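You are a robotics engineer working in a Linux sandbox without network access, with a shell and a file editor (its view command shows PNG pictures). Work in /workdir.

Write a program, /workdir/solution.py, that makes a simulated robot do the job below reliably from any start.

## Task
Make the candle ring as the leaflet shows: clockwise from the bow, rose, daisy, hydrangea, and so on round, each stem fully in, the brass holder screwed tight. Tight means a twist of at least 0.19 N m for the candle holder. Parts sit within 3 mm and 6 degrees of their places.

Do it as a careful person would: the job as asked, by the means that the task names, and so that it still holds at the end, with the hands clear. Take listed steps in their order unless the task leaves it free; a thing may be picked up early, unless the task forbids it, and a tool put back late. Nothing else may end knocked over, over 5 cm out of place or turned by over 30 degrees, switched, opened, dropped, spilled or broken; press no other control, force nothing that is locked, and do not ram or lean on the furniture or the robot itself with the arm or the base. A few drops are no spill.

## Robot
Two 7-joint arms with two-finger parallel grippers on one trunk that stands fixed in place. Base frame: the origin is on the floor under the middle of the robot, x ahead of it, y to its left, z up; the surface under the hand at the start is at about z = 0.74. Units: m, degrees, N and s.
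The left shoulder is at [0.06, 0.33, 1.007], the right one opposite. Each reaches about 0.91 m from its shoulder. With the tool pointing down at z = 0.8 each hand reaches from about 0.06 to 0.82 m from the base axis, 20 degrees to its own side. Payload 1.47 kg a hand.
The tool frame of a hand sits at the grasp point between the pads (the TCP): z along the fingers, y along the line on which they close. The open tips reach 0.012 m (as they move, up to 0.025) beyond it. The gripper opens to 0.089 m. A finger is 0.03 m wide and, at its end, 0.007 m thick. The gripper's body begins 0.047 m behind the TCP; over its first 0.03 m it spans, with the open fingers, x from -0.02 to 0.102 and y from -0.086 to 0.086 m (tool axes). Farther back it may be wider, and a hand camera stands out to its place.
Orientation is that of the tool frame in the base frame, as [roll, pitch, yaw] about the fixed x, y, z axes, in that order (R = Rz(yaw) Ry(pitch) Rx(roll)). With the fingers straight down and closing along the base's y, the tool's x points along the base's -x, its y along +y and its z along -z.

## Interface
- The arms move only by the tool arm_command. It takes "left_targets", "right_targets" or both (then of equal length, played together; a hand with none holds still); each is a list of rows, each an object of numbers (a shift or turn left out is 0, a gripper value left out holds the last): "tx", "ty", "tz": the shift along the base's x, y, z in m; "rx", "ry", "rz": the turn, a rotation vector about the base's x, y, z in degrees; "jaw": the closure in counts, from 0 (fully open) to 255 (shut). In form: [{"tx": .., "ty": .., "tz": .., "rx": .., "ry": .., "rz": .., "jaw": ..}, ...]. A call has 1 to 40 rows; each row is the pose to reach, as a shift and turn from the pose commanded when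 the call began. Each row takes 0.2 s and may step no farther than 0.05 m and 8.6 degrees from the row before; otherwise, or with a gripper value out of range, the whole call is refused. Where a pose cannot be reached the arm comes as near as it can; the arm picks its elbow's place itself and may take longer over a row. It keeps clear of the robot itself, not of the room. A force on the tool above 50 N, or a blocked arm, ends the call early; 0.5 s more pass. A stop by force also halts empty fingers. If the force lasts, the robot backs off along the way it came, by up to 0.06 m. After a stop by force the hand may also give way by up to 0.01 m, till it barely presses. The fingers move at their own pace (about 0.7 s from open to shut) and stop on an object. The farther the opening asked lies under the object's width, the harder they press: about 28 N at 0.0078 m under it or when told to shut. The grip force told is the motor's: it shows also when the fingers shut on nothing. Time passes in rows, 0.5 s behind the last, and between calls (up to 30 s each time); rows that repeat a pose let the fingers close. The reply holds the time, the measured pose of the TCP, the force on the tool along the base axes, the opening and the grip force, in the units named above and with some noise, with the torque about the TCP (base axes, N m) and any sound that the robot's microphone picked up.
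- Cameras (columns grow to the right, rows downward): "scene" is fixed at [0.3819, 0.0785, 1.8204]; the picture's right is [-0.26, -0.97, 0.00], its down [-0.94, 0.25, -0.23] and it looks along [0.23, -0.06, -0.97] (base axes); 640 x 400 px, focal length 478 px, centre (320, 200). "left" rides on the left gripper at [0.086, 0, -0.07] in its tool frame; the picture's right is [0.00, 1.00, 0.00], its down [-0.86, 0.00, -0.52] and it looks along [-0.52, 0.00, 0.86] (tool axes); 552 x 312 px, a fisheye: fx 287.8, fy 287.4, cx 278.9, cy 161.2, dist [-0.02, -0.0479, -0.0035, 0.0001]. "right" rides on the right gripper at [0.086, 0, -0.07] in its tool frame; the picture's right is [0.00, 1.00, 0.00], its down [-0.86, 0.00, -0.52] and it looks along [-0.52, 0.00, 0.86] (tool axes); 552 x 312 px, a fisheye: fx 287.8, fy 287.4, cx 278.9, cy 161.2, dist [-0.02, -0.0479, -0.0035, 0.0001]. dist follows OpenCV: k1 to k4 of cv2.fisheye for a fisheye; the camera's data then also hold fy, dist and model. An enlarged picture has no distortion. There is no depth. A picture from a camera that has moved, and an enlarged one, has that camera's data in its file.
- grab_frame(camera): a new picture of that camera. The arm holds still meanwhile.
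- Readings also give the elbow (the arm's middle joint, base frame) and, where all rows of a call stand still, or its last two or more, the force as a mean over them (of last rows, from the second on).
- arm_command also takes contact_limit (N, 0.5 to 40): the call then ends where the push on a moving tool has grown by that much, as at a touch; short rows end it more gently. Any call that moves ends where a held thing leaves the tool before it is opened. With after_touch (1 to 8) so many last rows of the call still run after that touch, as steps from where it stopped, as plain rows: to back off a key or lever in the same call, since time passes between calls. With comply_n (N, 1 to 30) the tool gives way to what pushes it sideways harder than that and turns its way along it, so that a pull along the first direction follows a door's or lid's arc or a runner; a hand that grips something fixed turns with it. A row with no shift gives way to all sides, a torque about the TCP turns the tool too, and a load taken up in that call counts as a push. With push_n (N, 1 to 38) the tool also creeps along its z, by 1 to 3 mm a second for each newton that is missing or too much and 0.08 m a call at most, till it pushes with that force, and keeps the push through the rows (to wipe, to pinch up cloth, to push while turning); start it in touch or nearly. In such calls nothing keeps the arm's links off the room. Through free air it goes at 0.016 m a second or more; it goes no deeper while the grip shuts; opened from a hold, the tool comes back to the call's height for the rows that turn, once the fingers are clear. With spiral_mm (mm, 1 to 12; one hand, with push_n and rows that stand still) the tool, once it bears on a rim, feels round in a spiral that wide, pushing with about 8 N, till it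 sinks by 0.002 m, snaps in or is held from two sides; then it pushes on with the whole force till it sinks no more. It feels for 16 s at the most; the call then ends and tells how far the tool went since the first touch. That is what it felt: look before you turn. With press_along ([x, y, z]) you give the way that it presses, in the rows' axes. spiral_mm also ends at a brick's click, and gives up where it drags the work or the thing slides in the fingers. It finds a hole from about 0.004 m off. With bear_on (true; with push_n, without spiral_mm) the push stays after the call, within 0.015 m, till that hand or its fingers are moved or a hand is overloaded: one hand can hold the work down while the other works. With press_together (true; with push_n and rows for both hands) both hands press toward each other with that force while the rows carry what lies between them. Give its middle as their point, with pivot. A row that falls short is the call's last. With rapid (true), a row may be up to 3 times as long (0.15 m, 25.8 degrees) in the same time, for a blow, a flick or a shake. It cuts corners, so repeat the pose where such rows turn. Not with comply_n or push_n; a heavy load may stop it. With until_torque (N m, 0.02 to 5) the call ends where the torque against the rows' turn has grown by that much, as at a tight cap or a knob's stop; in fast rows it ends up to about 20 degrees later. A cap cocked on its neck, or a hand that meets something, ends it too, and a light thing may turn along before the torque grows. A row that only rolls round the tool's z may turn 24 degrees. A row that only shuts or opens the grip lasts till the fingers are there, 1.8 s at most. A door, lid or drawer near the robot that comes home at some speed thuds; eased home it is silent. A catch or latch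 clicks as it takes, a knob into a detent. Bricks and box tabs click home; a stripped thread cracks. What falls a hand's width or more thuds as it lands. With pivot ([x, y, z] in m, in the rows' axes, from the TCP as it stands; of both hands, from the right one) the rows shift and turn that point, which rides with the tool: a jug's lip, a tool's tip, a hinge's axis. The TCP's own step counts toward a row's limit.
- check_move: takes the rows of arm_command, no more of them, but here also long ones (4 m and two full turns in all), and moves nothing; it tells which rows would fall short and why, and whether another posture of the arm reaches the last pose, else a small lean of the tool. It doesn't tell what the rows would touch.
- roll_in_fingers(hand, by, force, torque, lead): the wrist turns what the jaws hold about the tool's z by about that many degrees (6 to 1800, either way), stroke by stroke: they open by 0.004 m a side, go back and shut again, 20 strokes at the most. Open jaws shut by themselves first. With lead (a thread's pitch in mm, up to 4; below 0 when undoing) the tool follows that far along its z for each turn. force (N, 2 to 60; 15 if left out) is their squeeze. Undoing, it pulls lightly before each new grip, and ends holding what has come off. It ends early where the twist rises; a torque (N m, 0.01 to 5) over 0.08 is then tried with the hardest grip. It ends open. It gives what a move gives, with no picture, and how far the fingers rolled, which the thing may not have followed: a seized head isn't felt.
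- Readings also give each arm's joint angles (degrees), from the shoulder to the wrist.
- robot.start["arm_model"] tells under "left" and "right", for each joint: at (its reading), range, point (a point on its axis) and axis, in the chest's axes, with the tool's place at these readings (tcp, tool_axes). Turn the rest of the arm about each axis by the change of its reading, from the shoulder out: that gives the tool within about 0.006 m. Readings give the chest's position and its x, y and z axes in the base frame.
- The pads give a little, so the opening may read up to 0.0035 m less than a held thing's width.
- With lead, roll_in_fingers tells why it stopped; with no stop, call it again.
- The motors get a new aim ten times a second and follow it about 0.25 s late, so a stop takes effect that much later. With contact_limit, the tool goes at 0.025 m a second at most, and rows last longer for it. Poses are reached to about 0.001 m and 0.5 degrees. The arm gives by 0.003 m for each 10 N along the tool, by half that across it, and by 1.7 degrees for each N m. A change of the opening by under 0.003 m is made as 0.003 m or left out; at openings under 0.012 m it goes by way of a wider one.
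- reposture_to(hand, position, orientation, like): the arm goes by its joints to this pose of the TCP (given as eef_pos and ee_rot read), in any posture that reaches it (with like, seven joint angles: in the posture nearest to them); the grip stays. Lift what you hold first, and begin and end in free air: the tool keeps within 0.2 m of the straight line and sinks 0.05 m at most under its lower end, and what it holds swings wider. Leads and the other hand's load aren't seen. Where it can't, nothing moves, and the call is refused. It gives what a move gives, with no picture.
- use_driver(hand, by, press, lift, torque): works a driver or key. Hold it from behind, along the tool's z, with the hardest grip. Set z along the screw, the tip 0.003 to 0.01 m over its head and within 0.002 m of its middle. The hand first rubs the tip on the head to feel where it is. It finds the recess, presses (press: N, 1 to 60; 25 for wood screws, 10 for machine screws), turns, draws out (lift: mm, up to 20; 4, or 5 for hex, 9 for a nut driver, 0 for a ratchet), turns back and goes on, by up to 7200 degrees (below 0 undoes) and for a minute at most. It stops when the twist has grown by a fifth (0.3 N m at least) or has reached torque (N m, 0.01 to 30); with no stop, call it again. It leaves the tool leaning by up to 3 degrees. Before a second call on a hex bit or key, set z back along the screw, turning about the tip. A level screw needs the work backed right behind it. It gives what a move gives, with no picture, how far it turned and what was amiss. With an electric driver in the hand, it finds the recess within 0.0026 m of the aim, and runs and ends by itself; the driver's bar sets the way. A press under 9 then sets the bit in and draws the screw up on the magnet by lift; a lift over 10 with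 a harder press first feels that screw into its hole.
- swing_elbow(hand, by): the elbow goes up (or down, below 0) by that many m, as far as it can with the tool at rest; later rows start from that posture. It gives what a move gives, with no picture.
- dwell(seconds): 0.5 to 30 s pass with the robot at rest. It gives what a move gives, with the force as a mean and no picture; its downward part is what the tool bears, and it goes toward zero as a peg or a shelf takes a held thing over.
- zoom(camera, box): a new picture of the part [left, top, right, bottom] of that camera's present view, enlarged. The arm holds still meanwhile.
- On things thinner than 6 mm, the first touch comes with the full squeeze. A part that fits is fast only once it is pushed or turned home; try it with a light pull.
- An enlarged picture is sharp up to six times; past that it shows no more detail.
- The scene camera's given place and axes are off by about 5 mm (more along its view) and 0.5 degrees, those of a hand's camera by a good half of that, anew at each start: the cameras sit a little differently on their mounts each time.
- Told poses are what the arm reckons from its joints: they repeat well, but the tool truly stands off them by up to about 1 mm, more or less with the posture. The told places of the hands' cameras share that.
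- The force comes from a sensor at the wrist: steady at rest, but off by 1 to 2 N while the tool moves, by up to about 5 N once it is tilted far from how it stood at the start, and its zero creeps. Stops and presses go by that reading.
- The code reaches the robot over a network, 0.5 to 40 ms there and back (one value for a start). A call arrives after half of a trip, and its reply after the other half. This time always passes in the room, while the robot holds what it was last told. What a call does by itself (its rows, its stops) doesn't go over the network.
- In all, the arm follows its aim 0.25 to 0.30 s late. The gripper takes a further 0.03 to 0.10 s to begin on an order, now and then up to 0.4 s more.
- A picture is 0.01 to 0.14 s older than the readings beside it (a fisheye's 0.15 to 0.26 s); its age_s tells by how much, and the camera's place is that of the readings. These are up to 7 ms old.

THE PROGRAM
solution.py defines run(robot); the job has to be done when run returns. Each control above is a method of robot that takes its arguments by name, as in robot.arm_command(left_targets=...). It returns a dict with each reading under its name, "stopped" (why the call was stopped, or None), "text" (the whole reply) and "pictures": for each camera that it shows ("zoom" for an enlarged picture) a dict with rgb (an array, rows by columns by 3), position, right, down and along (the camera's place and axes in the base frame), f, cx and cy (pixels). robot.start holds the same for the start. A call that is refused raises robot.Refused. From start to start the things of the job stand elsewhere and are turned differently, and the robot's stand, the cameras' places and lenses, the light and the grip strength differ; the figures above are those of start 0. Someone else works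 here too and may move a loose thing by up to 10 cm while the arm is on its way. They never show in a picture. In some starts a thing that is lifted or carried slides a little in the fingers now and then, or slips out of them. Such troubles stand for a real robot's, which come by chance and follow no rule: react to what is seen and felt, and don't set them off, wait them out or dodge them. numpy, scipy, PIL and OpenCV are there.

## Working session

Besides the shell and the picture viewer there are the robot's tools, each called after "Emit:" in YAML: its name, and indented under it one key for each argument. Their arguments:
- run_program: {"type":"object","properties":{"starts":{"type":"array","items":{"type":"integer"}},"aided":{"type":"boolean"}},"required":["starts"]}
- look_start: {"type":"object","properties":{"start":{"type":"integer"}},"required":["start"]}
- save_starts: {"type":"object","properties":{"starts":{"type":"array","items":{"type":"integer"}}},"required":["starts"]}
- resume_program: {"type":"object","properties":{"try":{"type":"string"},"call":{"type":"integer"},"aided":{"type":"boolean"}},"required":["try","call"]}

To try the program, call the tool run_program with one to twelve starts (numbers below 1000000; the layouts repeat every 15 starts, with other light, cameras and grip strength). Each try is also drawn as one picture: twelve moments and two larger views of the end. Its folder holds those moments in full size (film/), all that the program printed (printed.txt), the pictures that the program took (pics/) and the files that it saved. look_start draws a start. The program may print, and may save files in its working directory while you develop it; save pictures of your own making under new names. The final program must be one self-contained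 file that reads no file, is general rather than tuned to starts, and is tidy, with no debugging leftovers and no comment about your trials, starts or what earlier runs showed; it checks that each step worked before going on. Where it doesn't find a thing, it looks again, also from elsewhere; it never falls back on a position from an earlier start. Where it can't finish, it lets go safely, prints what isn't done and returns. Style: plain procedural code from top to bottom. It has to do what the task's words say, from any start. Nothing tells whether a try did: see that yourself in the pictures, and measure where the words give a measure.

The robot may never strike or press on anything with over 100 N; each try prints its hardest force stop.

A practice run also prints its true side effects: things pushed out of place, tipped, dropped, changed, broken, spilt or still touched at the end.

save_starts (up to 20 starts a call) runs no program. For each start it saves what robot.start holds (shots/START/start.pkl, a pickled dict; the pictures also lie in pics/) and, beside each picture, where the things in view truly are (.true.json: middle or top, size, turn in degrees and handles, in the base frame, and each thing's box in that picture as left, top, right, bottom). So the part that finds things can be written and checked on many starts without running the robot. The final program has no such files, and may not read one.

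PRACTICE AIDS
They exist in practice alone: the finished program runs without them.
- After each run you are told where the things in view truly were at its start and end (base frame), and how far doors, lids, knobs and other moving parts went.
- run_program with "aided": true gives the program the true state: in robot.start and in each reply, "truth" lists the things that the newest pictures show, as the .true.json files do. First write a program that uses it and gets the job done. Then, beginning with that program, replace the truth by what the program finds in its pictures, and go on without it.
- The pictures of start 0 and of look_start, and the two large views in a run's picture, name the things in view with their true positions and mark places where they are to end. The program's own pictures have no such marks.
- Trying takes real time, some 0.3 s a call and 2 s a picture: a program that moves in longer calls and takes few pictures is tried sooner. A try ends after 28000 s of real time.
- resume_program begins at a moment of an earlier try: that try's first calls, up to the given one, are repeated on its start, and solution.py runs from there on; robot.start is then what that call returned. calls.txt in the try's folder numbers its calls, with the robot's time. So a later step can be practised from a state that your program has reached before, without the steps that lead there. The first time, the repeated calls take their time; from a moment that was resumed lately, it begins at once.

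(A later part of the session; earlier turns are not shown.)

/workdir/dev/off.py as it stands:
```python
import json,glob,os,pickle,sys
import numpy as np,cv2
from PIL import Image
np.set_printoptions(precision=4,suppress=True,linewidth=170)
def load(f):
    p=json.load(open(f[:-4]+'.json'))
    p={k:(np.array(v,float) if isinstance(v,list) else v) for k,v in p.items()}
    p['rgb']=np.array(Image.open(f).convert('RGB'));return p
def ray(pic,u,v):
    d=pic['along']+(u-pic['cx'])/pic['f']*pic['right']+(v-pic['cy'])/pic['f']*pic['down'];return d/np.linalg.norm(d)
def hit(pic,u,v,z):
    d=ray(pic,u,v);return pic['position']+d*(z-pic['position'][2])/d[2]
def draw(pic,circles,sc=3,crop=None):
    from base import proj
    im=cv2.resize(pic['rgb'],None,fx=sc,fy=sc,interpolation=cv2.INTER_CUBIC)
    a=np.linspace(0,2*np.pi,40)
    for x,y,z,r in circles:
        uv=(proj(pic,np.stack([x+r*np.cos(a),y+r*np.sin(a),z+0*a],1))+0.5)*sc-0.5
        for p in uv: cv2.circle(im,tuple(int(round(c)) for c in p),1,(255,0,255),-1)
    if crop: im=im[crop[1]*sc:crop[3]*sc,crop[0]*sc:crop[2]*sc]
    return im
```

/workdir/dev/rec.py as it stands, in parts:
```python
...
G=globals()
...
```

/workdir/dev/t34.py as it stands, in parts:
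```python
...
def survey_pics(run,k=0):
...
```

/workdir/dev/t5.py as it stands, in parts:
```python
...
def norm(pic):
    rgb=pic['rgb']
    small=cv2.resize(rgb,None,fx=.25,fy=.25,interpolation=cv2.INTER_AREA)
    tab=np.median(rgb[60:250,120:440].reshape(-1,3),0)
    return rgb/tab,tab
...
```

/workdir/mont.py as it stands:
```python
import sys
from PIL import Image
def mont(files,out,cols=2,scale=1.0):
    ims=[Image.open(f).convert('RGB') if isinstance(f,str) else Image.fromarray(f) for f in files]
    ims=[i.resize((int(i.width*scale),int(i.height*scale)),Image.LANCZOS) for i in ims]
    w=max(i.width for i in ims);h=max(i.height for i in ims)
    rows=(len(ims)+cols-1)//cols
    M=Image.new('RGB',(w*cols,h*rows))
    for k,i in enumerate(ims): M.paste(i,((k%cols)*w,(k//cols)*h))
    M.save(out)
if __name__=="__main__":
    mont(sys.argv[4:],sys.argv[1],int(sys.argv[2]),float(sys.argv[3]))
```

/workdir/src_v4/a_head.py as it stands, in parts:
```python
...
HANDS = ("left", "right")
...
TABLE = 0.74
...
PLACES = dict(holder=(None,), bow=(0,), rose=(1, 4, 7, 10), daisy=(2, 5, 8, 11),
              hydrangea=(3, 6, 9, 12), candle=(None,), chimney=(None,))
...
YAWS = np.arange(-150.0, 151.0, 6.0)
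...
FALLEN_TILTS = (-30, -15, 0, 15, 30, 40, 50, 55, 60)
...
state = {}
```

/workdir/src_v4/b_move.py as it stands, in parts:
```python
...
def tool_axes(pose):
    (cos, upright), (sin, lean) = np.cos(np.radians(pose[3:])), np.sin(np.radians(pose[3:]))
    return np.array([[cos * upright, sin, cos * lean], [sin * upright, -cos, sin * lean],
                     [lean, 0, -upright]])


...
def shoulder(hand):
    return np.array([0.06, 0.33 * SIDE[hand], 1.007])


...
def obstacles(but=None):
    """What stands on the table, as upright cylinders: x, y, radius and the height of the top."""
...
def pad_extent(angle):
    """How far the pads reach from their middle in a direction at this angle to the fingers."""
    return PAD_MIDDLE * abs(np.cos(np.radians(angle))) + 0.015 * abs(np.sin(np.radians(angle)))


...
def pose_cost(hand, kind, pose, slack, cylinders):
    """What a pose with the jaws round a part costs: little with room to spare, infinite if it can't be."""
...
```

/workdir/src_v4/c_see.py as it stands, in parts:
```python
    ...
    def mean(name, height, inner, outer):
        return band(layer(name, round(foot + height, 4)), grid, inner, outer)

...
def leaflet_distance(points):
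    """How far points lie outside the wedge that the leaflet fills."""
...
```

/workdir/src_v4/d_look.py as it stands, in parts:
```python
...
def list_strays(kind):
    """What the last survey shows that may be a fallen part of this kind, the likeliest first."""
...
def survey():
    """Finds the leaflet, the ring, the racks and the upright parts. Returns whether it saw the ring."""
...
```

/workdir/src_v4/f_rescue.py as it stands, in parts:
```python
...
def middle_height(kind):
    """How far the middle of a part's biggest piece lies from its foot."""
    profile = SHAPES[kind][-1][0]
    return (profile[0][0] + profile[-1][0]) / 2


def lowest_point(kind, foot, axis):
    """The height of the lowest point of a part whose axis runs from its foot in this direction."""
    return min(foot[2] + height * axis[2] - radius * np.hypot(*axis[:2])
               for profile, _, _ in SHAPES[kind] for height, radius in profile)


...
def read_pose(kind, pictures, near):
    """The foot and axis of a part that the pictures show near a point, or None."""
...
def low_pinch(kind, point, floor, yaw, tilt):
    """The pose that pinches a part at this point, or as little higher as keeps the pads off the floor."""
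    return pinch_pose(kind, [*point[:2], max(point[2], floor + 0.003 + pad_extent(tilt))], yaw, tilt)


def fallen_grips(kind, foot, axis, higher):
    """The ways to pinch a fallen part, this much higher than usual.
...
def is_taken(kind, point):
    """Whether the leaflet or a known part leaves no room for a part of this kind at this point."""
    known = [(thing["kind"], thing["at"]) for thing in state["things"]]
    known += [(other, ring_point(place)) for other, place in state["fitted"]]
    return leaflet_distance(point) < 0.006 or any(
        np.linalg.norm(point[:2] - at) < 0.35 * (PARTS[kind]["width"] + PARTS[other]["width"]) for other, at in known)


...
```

Emit:
run_program:
  starts: [108,1038,1043,1004]

```text
start 108: the program ran to its end; ended at 920 s after 561 calls; force stops 0; side effects: none; picture: runs/037_start108/film.png
truly, at the start (base frame, m): moss ring base middle [0.708, -0.021, 0.756], turned -89.0 degrees; daisy pick middle [0.859, 0.267, 0.763], turned -28.0 degrees; rose pick middle [0.47, 0.088, 0.763], turned 137.0 degrees; hydrangea pick middle [0.619, 0.397, 0.763], turned 14.0 degrees; bow pick middle [0.487, -0.025, 0.763], turned -127.0 degrees; rose pick middle [0.721, 0.435, 0.763], turned 92.0 degrees; daisy pick middle [0.604, 0.292, 0.763], turned -84.0 degrees; hydrangea pick middle [0.773, 0.204, 0.764], turned -90.0 degrees; rose pick middle [0.641, -0.312, 0.763], turned 107.0 degrees; hydrangea pick middle [0.488, -0.119, 0.763], turned -164.0 degrees; daisy pick middle [0.519, -0.255, 0.763], turned 3.0 degrees; daisy pick middle [0.835, -0.206, 0.763], turned 50.0 degrees; hydrangea pick middle [0.649, -0.416, 0.763], turned -32.0 degrees; rose pick middle [0.874, -0.311, 0.763], turned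 -87.0 degrees; battery candle middle [0.605, 0.207, 0.778], turned 39.0 degrees; candle chimney middle [0.47, -0.187, 0.784], turned -14.0 degrees
truly, at the end (base frame, m): moss ring base middle [0.709, -0.026, 0.756], turned -90.0 degrees; daisy pick middle [0.903, 0.224, 0.756], turned 45.0 degrees; rose pick middle [0.74, 0.056, 0.776], turned 142.0 degrees; hydrangea pick middle [0.619, 0.397, 0.763], turned 14.0 degrees; bow pick middle [0.621, -0.025, 0.776], turned -134.0 degrees; rose pick middle [0.631, 0.015, 0.776], turned -5.0 degrees; daisy pick middle [0.659, 0.046, 0.776], turned -11.0 degrees; hydrangea pick middle [0.773, 0.204, 0.764], turned -90.0 degrees; rose pick middle [0.698, -0.113, 0.776], turned 123.0 degrees; hydrangea pick middle [0.488, -0.119, 0.763], turned -164.0 degrees; daisy pick middle [0.659, -0.099, 0.776], turned 7.0 degrees; daisy pick middle [0.775, -0.084, 0.776], turned 92.0 degrees; hydrangea pick middle [0.649, -0.416, 0.763], turned -32.0 degrees; rose pick middle [0.794, -0.048, 0.776], turned -63.0 degrees; battery candle middle [0.605, 0.207, 0.778], turned 39.0 degrees; candle chimney middle [0.47, -0.187, 0.784], turned -14.0 degrees
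Not done: not every daisy is in its place, so the later steps are left out.

start 1038: the program ran to its end; ended at 854 s after 531 calls; force stops 0; side effects: none; picture: runs/037_start1038/film.png
truly, at the start (base frame, m): moss ring base middle [0.708, -0.021, 0.756], turned -89.0 degrees; daisy pick middle [0.859, 0.267, 0.763], turned -28.0 degrees; rose pick middle [0.47, 0.088, 0.763], turned 137.0 degrees; hydrangea pick middle [0.619, 0.397, 0.763], turned 14.0 degrees; bow pick middle [0.487, -0.025, 0.763], turned -127.0 degrees; rose pick middle [0.721, 0.435, 0.763], turned 92.0 degrees; daisy pick middle [0.604, 0.292, 0.763], turned -84.0 degrees; hydrangea pick middle [0.773, 0.204, 0.764], turned -90.0 degrees; rose pick middle [0.641, -0.312, 0.763], turned 107.0 degrees; hydrangea pick middle [0.488, -0.119, 0.763], turned -164.0 degrees; daisy pick middle [0.519, -0.255, 0.763], turned 3.0 degrees; daisy pick middle [0.835, -0.206, 0.763], turned 50.0 degrees; hydrangea pick middle [0.649, -0.416, 0.763], turned -32.0 degrees; rose pick middle [0.874, -0.311, 0.763], turned -87.0 degrees; battery candle middle [0.605, 0.207, 0.778], turned 39.0 degrees; candle chimney middle [0.47, -0.187, 0.784], turned -14.0 degrees
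truly, at the end (base frame, m): moss ring base middle [0.707, -0.021, 0.756], turned -89.0 degrees; daisy pick middle [0.772, 0.039, 0.776], turned -52.0 degrees; rose pick middle [0.736, 0.062, 0.776], turned 142.0 degrees; hydrangea pick middle [0.695, 0.067, 0.776], turned 15.0 degrees; bow pick middle [0.62, -0.023, 0.776], turned -134.0 degrees; rose pick middle [0.629, 0.019, 0.776], turned -7.0 degrees; daisy pick middle [0.656, 0.05, 0.776], turned -10.0 degrees; hydrangea pick middle [0.793, 0.002, 0.776], turned -142.0 degrees; rose pick middle [0.699, -0.109, 0.776], turned -143.0 degrees; hydrangea pick middle [0.63, -0.064, 0.776], turned 101.0 degrees; daisy pick middle [0.659, -0.095, 0.776], turned 10.0 degrees; daisy pick middle [0.775, -0.078, 0.776], turned 98.0 degrees; hydrangea pick middle [0.741, -0.103, 0.776], turned -8.0 degrees; rose pick middle [0.793, -0.04, 0.776], turned -62.0 degrees; battery candle middle [0.708, -0.021, 0.806], turned 22.0 degrees; candle chimney middle [0.708, -0.021, 0.812], turned -9.0 degrees
The candle ring is made.

start 1043: the program ran to its end; ended at 669 s after 401 calls; force stops 0; side effects: none; picture: runs/037_start1043/film.png
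truly, at the start (base frame, m): moss ring base middle [0.66, -0.08, 0.756], turned -90.0 degrees; daisy pick middle [0.545, 0.264, 0.763], turned 12.0 degrees; rose pick middle [0.849, 0.173, 0.763], turned 66.0 degrees; hydrangea pick middle [0.5, 0.073, 0.763], turned 172.0 degrees; bow pick middle [0.65, 0.091, 0.764], turned -96.0 degrees; rose pick middle [0.444, 0.096, 0.763], turned 39.0 degrees; daisy pick middle [0.453, -0.032, 0.763], turned -176.0 degrees; hydrangea pick middle [0.845, 0.293, 0.763], turned 150.0 degrees; rose pick middle [0.493, -0.297, 0.763], turned -57.0 degrees; hydrangea pick middle [0.535, -0.444, 0.763], turned 149.0 degrees; daisy pick middle [0.803, -0.297, 0.763], turned 158.0 degrees; daisy pick middle [0.801, -0.429, 0.763], turned 58.0 degrees; hydrangea pick middle [0.501, -0.23, 0.763], turned 153.0 degrees; rose pick middle [0.506, -0.377, 0.763], turned 76.0 degrees; battery candle middle [0.449, -0.164, 0.778], turned 142.0 degrees; candle chimney middle [0.577, -0.245, 0.784], turned -86.0 degrees
truly, at the end (base frame, m): moss ring base middle [0.658, -0.082, 0.756], turned -91.0 degrees; daisy pick middle [0.609, -0.008, 0.776], turned 47.0 degrees; rose pick middle [0.69, 0.0, 0.776], turned 47.0 degrees; hydrangea pick middle [0.649, 0.006, 0.776], turned -153.0 degrees; bow pick middle [0.571, -0.081, 0.776], turned -110.0 degrees; rose pick middle [0.581, -0.04, 0.776], turned -19.0 degrees; daisy pick middle [0.608, -0.154, 0.776], turned 148.0 degrees; hydrangea pick middle [0.744, -0.061, 0.776], turned 78.0 degrees; rose pick middle [0.647, -0.169, 0.776], turned -45.0 degrees; hydrangea pick middle [0.579, -0.122, 0.776], turned 104.0 degrees; daisy pick middle [0.723, -0.141, 0.776], turned -146.0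 degrees; daisy pick middle [0.725, -0.025, 0.776], turned 35.0 degrees; hydrangea pick middle [0.689, -0.165, 0.776], turned 171.0 degrees; rose pick middle [0.743, -0.104, 0.776], turned 100.0 degrees; battery candle middle [0.659, -0.082, 0.806], turned 143.0 degrees; candle chimney middle [0.659, -0.081, 0.812], turned -75.0 degrees
The candle ring is made.

start 1004: the program ran to its end; ended at 755 s after 452 calls; force stops 0; side effects: none; picture: runs/037_start1004/film.png
truly, at the start (base frame, m): moss ring base middle [0.674, 0.016, 0.756], turned -89.0 degrees; daisy pick middle [0.502, 0.151, 0.763], turned -58.0 degrees; rose pick middle [0.506, 0.338, 0.763], turned -8.0 degrees; hydrangea pick middle [0.47, 0.015, 0.763], turned 115.0 degrees; bow pick middle [0.577, -0.144, 0.763], turned 11.0 degrees; rose pick middle [0.786, 0.208, 0.763], turned 160.0 degrees; daisy pick middle [0.572, 0.386, 0.763], turned 40.0 degrees; hydrangea pick middle [0.59, 0.179, 0.763], turned 132.0 degrees; rose pick middle [0.643, -0.379, 0.763], turned -166.0 degrees; hydrangea pick middle [0.543, -0.338, 0.763], turned 14.0 degrees; daisy pick middle [0.487, -0.318, 0.763], turned 88.0 degrees; daisy pick middle [0.506, -0.227, 0.763], turned 120.0 degrees; hydrangea pick middle [0.783, -0.147, 0.763], turned 136.0 degrees; rose pick middle [0.83, -0.22, 0.763], turned 18.0 degrees; battery candle middle [0.456, 0.262, 0.778], turned 70.0 degrees; candle chimney middle [0.589, -0.232, 0.784], turned 131.0 degrees
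truly, at the end (base frame, m): moss ring base middle [0.673, 0.014, 0.756], turned -90.0 degrees; daisy pick middle [0.623, 0.087, 0.776], turned 0.0 degrees; rose pick middle [0.595, 0.055, 0.776], turned -97.0 degrees; hydrangea pick middle [0.758, 0.035, 0.776], turned 78.0 degrees; bow pick middle [0.585, 0.014, 0.776], turned -11.0 degrees; rose pick middle [0.704, 0.096, 0.776], turned 153.0 degrees; daisy pick middle [0.739, 0.072, 0.776], turned 10.0 degrees; hydrangea pick middle [0.663, 0.101, 0.776], turned 157.0 degrees; rose pick middle [0.662, -0.073, 0.776], turned -142.0 degrees; hydrangea pick middle [0.595, -0.027, 0.776], turned 129.0 degrees; daisy pick middle [0.623, -0.059, 0.776], turned 85.0 degrees; daisy pick middle [0.738, -0.045, 0.776], turned 160.0 degrees; hydrangea pick middle [0.704, -0.069, 0.776], turned 144.0 degrees; rose pick middle [0.758, -0.007, 0.776], turned 39.0 degrees; battery candle middle [0.672, 0.013, 0.806], turned 51.0 degrees; candle chimney middle [0.673, 0.015, 0.812], turned 160.0 degrees
The candle ring is made.
```

```bash
cd /workdir; ls runs/037_start108/pics | grep png | sort -n | sed -n '56,200p' | sed 's/.png//; s/_zoom/z/; s/_left/L/; s/_right/R/' | tr '\n' ' '; grep -c check_move runs/037_start108/calls.txt
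```

```text
306z 310z 316z 321z 324z 328L 329R 331L 332R 334L 335R 337L 338R 344z 346z 348z 351z 353z 355z 369z 371z 373z 376z 378z 380z 385L 386R 388L 389R 391L 392R 394L 395R 400z 402z 405z 408z 410z 412z 425z 428z 430z 433z 435z 437z 441L 442R 444L 445R 447L 448R 450L 451R 457z 459z 461z 464z 466z 468z 482z 484z 486z 489z 491z 493z 497L 498R 500L 501R 503L 504R 506L 507R 513z 515z 517z 520z 522z 524z 537z 540z 542z 545z 547z 549z 553L 554R 556L 557R 559L 560R 562L 563R 569z 571z 573z 576z 578z 580z 586z 599z 602z 604z 607z 609z 611z 10
```

View /workdir/runs/037_start108/film.png

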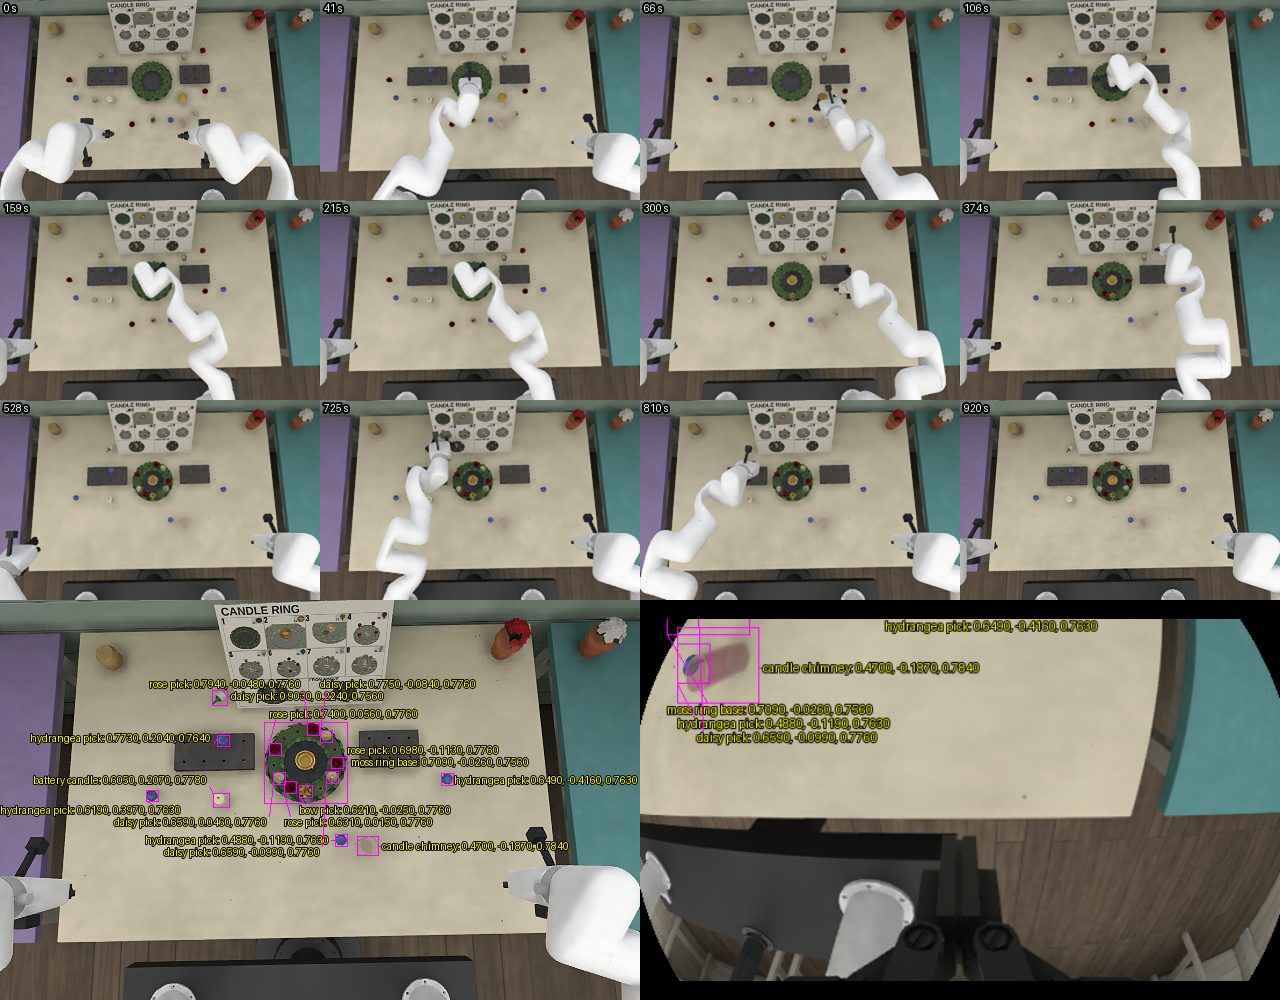

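```bash
cd /workdir; python3 - <<'E'
import sys; sys.path.insert(0,'.')
from mont import mont
mont([f'runs/037_start108/pics/{n}_zoom.png' for n in (321,324,344,346,348,569,571,573,586)],'pics/a.png',5,0.5)
E
grep -n check_move runs/037_start108/calls.txt | tr '\n' ' '
```

```text
316:316 550.7 s check_move 317:317 550.7 s check_move 370:370 633.7 s check_move 371:371 633.8 s check_move 424:424 713.3 s check_move 425:425 713.3 s check_move 478:478 793.2 s check_move 479:479 793.2 s check_move 532:532 876.4 s check_move 533:533 876.4 s check_move 
```

View /workdir/pics/a.png

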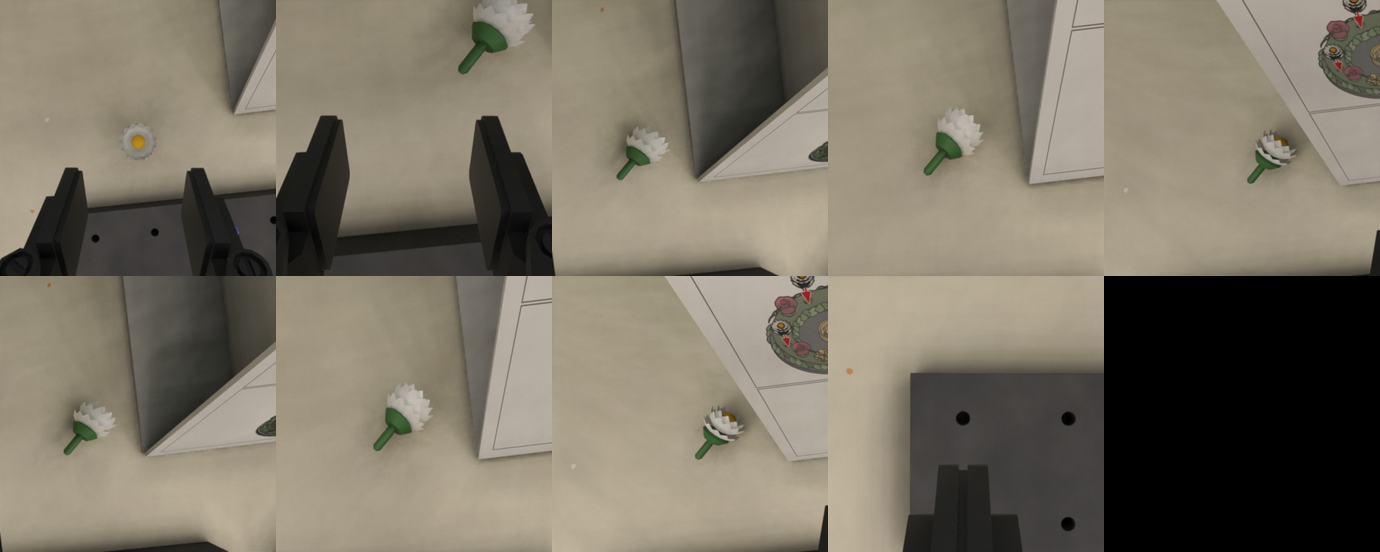

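```bash
cd /workdir; cat > dev/t37.py <<'E'
import sys; sys.path.insert(0,'dev')
from t34 import *
run='037_start108'
def note(tag,*a): print(' ',tag,*a)
G['note']=note; import rec; rec.G['note']=note
P0=survey_pics(run); T={p['hand']:p['table'] for p in P0}
P=survey_pics(run,1)
for p in P: p['table']=T[p['hand']]
state.update(table=T,leaflet=None,ring=None,racks=np.zeros((0,2)),things=[],strays=[],failed=[],surveys=0,
  fitted=[('holder',None),('bow',0)]+[('rose',i) for i in (1,4,7,10)]+[('daisy',i) for i in (2,8,11)])
rec.G['overview']=lambda:P
survey(); print(state['leaflet'],state['ring'],[(t['kind'],t['at'].round(3)) for t in state['things']],state['strays'],len(state['rack holes']))
print(list_strays('daisy'))
def zp(n):
    p=load(f'runs/{run}/pics/{n}_zoom.png'); p.update(table=T['left'],fingers=[]); return p
if __name__=='__main__':
  for ns in ((344,346,348),(351,353,355),(369,371,373),(376,378,380)):
    Z=[zp(n) for n in ns]; near=np.mean([hit(p,p['cx'],p['cy'],.772)[:2] for p in Z],axis=0); print(ns,near)
    f=read_pose('daisy',Z,near)
    if f is None: continue
    foot,ax=f; mid=foot+middle_height('daisy')*ax; print('taken',is_taken('daisy',mid),leaflet_distance(mid))
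    for h in (0,.004):
        g=sorted(fallen_grips('daisy',foot,ax,h),key=lambda x:x['cost']); print('   ',h,len(g),[(x['hand'][0],int(x['pose'][3]),int(x['pose'][4]),round(float(x['skew']),2),int(x['cost'])) for x in g[:5]])
E
python3 dev/t37.py 2>&1 | cut -c1-600; python3 - <<'E'
import sys; sys.path.insert(0,'.')
from mont import mont
mont([f'runs/037_start108/pics/{n}_zoom.png' for n in (351,353,355,369,371,373,376,378,380)],'pics/a.png',9,0.28)
E
```

```text
{'foot': array([ 0.882, -0.038]), 'back': array([1., 0.])} {'centre': array([ 0.7105, -0.0249]), 'angle': 3.141592653589793} [('hydrangea', array([0.777, 0.206])), ('hydrangea', array([0.623, 0.4  ])), ('hydrangea', array([ 0.489, -0.118])), ('hydrangea', array([ 0.651, -0.411])), ('chimney', array([ 0.472, -0.184])), ('candle', array([0.608, 0.208]))] [{'kind': 'daisy', 'at': array([0.9184, 0.2138])}] 6
[{'kind': 'daisy', 'at': array([0.9184, 0.2138])}, {'kind': 'daisy', 'at': array([0.8716, 0.0932])}, {'kind': 'daisy', 'at': array([0.8718, 0.0374])}]
(344, 346, 348) [0.8725 0.2192]
  fit daisy [0.8895 0.2415 0.7607] [ 0.7153 -0.6951  0.0721] 0.6750841
taken False 0.04415272640864529
    0 0 []
    0.004 0 []
(351, 353, 355) [0.8356 0.106 ]
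  fit daisy [0.9174 0.1432 0.79  ] [-0.356  -0.2586  0.898 ] 0.8861598
taken False 0.021938132996457773
    0 2 [('l', 6, 60, 0.22, 38), ('l', -6, 60, 0.29, 42)]
    0.004 4 [('l', 6, 60, 0.22, 30), ('l', -6, 60, 0.29, 34), ('l', 6, 55, 0.22, 36), ('l', -6, 55, 0.29, 40)]
(369, 371, 373) [0.862  0.1432]
  fit daisy [0.9278 0.1487 0.7978] [-0.3169 -0.1616  0.9346] 0.8601964
taken False 0.01627888529493334
    0 0 []
    0.004 0 []
(376, 378, 380) [0.8302 0.0436]
  fit daisy [0.8983 0.0342 0.7794] [ 0.0766 -0.8568  0.51  ] 0.78281504
taken False 0.012465420248259515
    0 0 []
    0.004 0 []
```

View /workdir/pics/a.png

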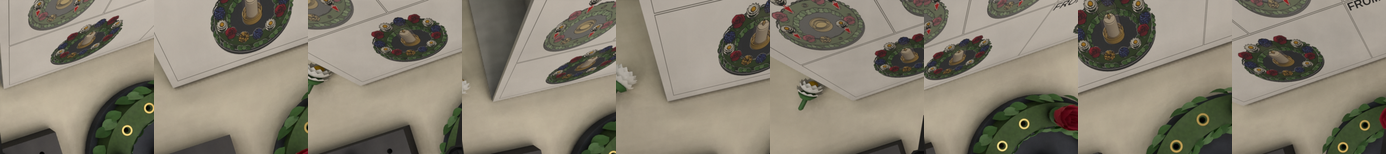

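```bash
cd /workdir
cat > dev/t38.py <<'E'
import sys; sys.path.insert(0,'dev')
from rec import *
import rec,copy
from multiprocessing import Pool
def layouts():
    if os.path.exists('dev/layouts.pkl'): return pickle.load(open('dev/layouts.pkl','rb'))
    import t34,t35; L={}
    for s,r in t35.RUNS.items():
        if s%15 in L: continue
        P=t34.survey_pics(r); state.clear(); state.update(table={},leaflet=None,ring=None,racks=np.zeros((0,2)),things=[],strays=[],failed=[],surveys=0,fitted=[])
        rec.G['overview']=lambda:P; survey()
        if len(state['things'])==16: L[s%15]={k:state[k] for k in ('leaflet','ring','racks','things','rack holes')}
    pickle.dump(L,open('dev/layouts.pkl','wb')); return L
L=layouts(); K=['bow','rose','daisy','hydrangea']
def sample(seed):
    rng=np.random.default_rng(seed)
    while True:
        l=rng.choice(list(L)); state.clear(); state.update(copy.deepcopy(L[l]),strays=[],failed=[])
        th=rng.choice([t for t in state['things'] if t['kind'] in K]); k=th['kind']; done=['holder']+K[:K.index(k)]
        state['fitted']=[(d,p) for d in done for p in PLACES[d]]
        state['things']=[t for t in state['things'] if t is not th and t['kind'] not in done and (t['kind']!=k or rng.random()<.5)]
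        a=rng.uniform(0,2*np.pi); at=th['at']+rng.uniform(.05,.09)*np.array([np.cos(a),np.sin(a)])
        O=obstacles()
        if (np.linalg.norm(O[:,:2]-at,axis=1)-O[:,2]).min()<.03 or leaflet_distance(np.r_[at,.755])<.03: continue
        lean=np.radians(rng.choice([64,90,113,134,180],p=[.35,.4,.05,.05,.15])); h=rng.uniform(0,2*np.pi)
        ax=np.array([np.sin(lean)*np.cos(h),np.sin(lean)*np.sin(h),np.cos(lean)]); foot=np.r_[at,0]-.0235*ax; foot[2]+=TABLE-lowest_point(k,foot,ax)
        return l,k,foot,ax
def one(seed):
    l,k,foot,ax=sample(seed); return len(fallen_grips(k,foot,ax,0))>0 or any(fallen_grips(k,foot,ax,h) for h in (.004,.008,.012))
if __name__=='__main__':
    print(len(L))
    with Pool(2) as p: R=p.map(one,range(800))
    bad=[i for i,r in enumerate(R) if not r]; print(len(bad),'of',len(R)); pickle.dump(bad,open('dev/bad.pkl','wb'))
    for i in bad[:45]:
        l,k,foot,ax=sample(i); m=foot+.036*ax; d=min(np.linalg.norm(m[:2]-shoulder(h)[:2]) for h in HANDS)
        print(i,'L%d'%l,k[:2],'(%.2f %.2f) reach %.2f leaf %.2f lean %.0f head %.0f'%(*m[:2],d,leaflet_distance(m),np.degrees(np.arccos(ax[2])),np.degrees(np.arctan2(ax[1],ax[0]))))
E
time python3 dev/t38.py
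```

```text
15
19 of 800
43 L11 bo (0.94 0.25) reach 0.89 leaf 0.09 lean 134 head -149
65 L4 ro (0.93 0.43) reach 0.88 leaf 0.04 lean 64 head 16
100 L1 da (0.97 0.29) reach 0.91 leaf 0.05 lean 113 head -32
112 L4 ro (0.96 -0.07) reach 0.94 leaf 0.04 lean 134 head 94
199 L10 ro (0.97 0.38) reach 0.91 leaf 0.19 lean 64 head -14
248 L11 bo (0.90 0.17) reach 0.85 leaf 0.02 lean 113 head -85
289 L10 ro (0.94 0.27) reach 0.88 leaf 0.08 lean 90 head -36
295 L4 ro (0.91 0.43) reach 0.85 leaf 0.04 lean 64 head -136
388 L2 da (0.86 0.44) reach 0.81 leaf 0.11 lean 64 head 67
389 L4 ro (0.94 0.48) reach 0.89 leaf 0.09 lean 64 head -81
446 L3 da (0.95 0.27) reach 0.89 leaf 0.10 lean 90 head 32
482 L2 da (0.89 0.39) reach 0.83 leaf 0.06 lean 64 head -178
504 L13 ro (0.97 -0.32) reach 0.91 leaf 0.13 lean 180 head -22
529 L4 ro (0.97 -0.14) reach 0.93 leaf 0.10 lean 90 head -134
603 L2 ro (0.94 -0.13) reach 0.90 leaf 0.05 lean 90 head 54
607 L13 ro (0.95 -0.25) reach 0.89 leaf 0.07 lean 113 head 80
652 L11 bo (0.97 0.25) reach 0.91 leaf 0.09 lean 90 head -77
661 L2 ro (0.92 -0.13) reach 0.88 leaf 0.04 lean 180 head 14
753 L13 ro (0.97 -0.25) reach 0.91 leaf 0.06 lean 90 head 49
real	3m34.532s
user	5m17.325s
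sys	0m8.163s
```

```bash
cd /workdir; cat > dev/t39.py <<'E'
import sys; sys.path.insert(0,'dev')
from t38 import *
import t38
bad=pickle.load(open('dev/bad.pkl','rb'))
def case(i):
    if i>=0: return sample(i)
    state.clear(); state.update(copy.deepcopy(L[108%15]),strays=[],failed=[],fitted=[('holder',None)])
    state['things']=[t for t in state['things'] if t['kind'] in('hydrangea','candle','chimney')]
    return 3,'daisy',np.array([.8895,.2415,.757]),np.array([.717,-.697,0])
def count(k,foot,ax,tilts,yaws,back,sk,pinch=None):
    O=obstacles(); n=0; heading=np.degrees(np.arctan2(ax[1],ax[0]))
    for yaw in (heading,heading-np.copysign(180,heading),*yaws):
        for tilt in tilts if abs(yaw)<=150 else ():
            axes=tool_axes((0,0,0,yaw,tilt)); f,skew,al=ax@axes; up=np.degrees(np.arctan2(f,-al))
            p=pinch or .0235+(pad_extent(up) if abs(up)<65 else .012)
            pt=foot+p*ax-back*np.sign(tilt)*np.array([np.cos(np.radians(yaw)),np.sin(np.radians(yaw)),0])
            pose=low_pinch(k,pt,TABLE,yaw,tilt); slack=round(min(.014+sk*abs(skew),.053),3)
            n+=any(pose_cost(h,k,pose,slack,O)<np.inf for h in HANDS)
    return n
def one(i):
    l,k,foot,ax=case(i); T2=(*FALLEN_TILTS,22,35,45,65)
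    return i,[count(k,foot,ax,*a) for a in ((T2,YAWS,0,.05),(FALLEN_TILTS,YAWS[::2],.008,.05),(FALLEN_TILTS,YAWS[::2],0,.015),(T2,YAWS,0,.015),(T2,YAWS,.008,.015),(T2,YAWS,.008,.015,.028))]
if __name__=='__main__':
    with Pool(2) as p:
        for r in p.map(one,[-1]+bad): print(r)
E
time python3 dev/t39.py
```

```text
(-1, [0, 1, 0, 0, 4, 17])
(43, [0, 0, 0, 0, 0, 0])
(65, [0, 0, 0, 0, 0, 0])
(100, [0, 0, 0, 0, 0, 0])
(112, [0, 0, 0, 0, 0, 0])
(199, [0, 0, 0, 0, 0, 0])
(248, [0, 0, 0, 0, 0, 0])
(289, [0, 0, 0, 0, 0, 1])
(295, [0, 0, 0, 0, 0, 0])
(388, [0, 0, 0, 0, 0, 0])
(389, [0, 0, 0, 0, 0, 0])
(446, [0, 2, 0, 0, 4, 15])
(482, [0, 0, 0, 0, 0, 0])
(504, [0, 0, 0, 0, 0, 0])
(529, [0, 0, 0, 0, 0, 0])
(603, [0, 0, 0, 0, 0, 0])
(607, [0, 0, 0, 0, 0, 0])
(652, [0, 0, 0, 0, 0, 0])
(661, [0, 0, 0, 0, 0, 0])
(753, [0, 0, 0, 0, 0, 0])
real	0m9.306s
user	0m16.265s
sys	0m0.169s
```

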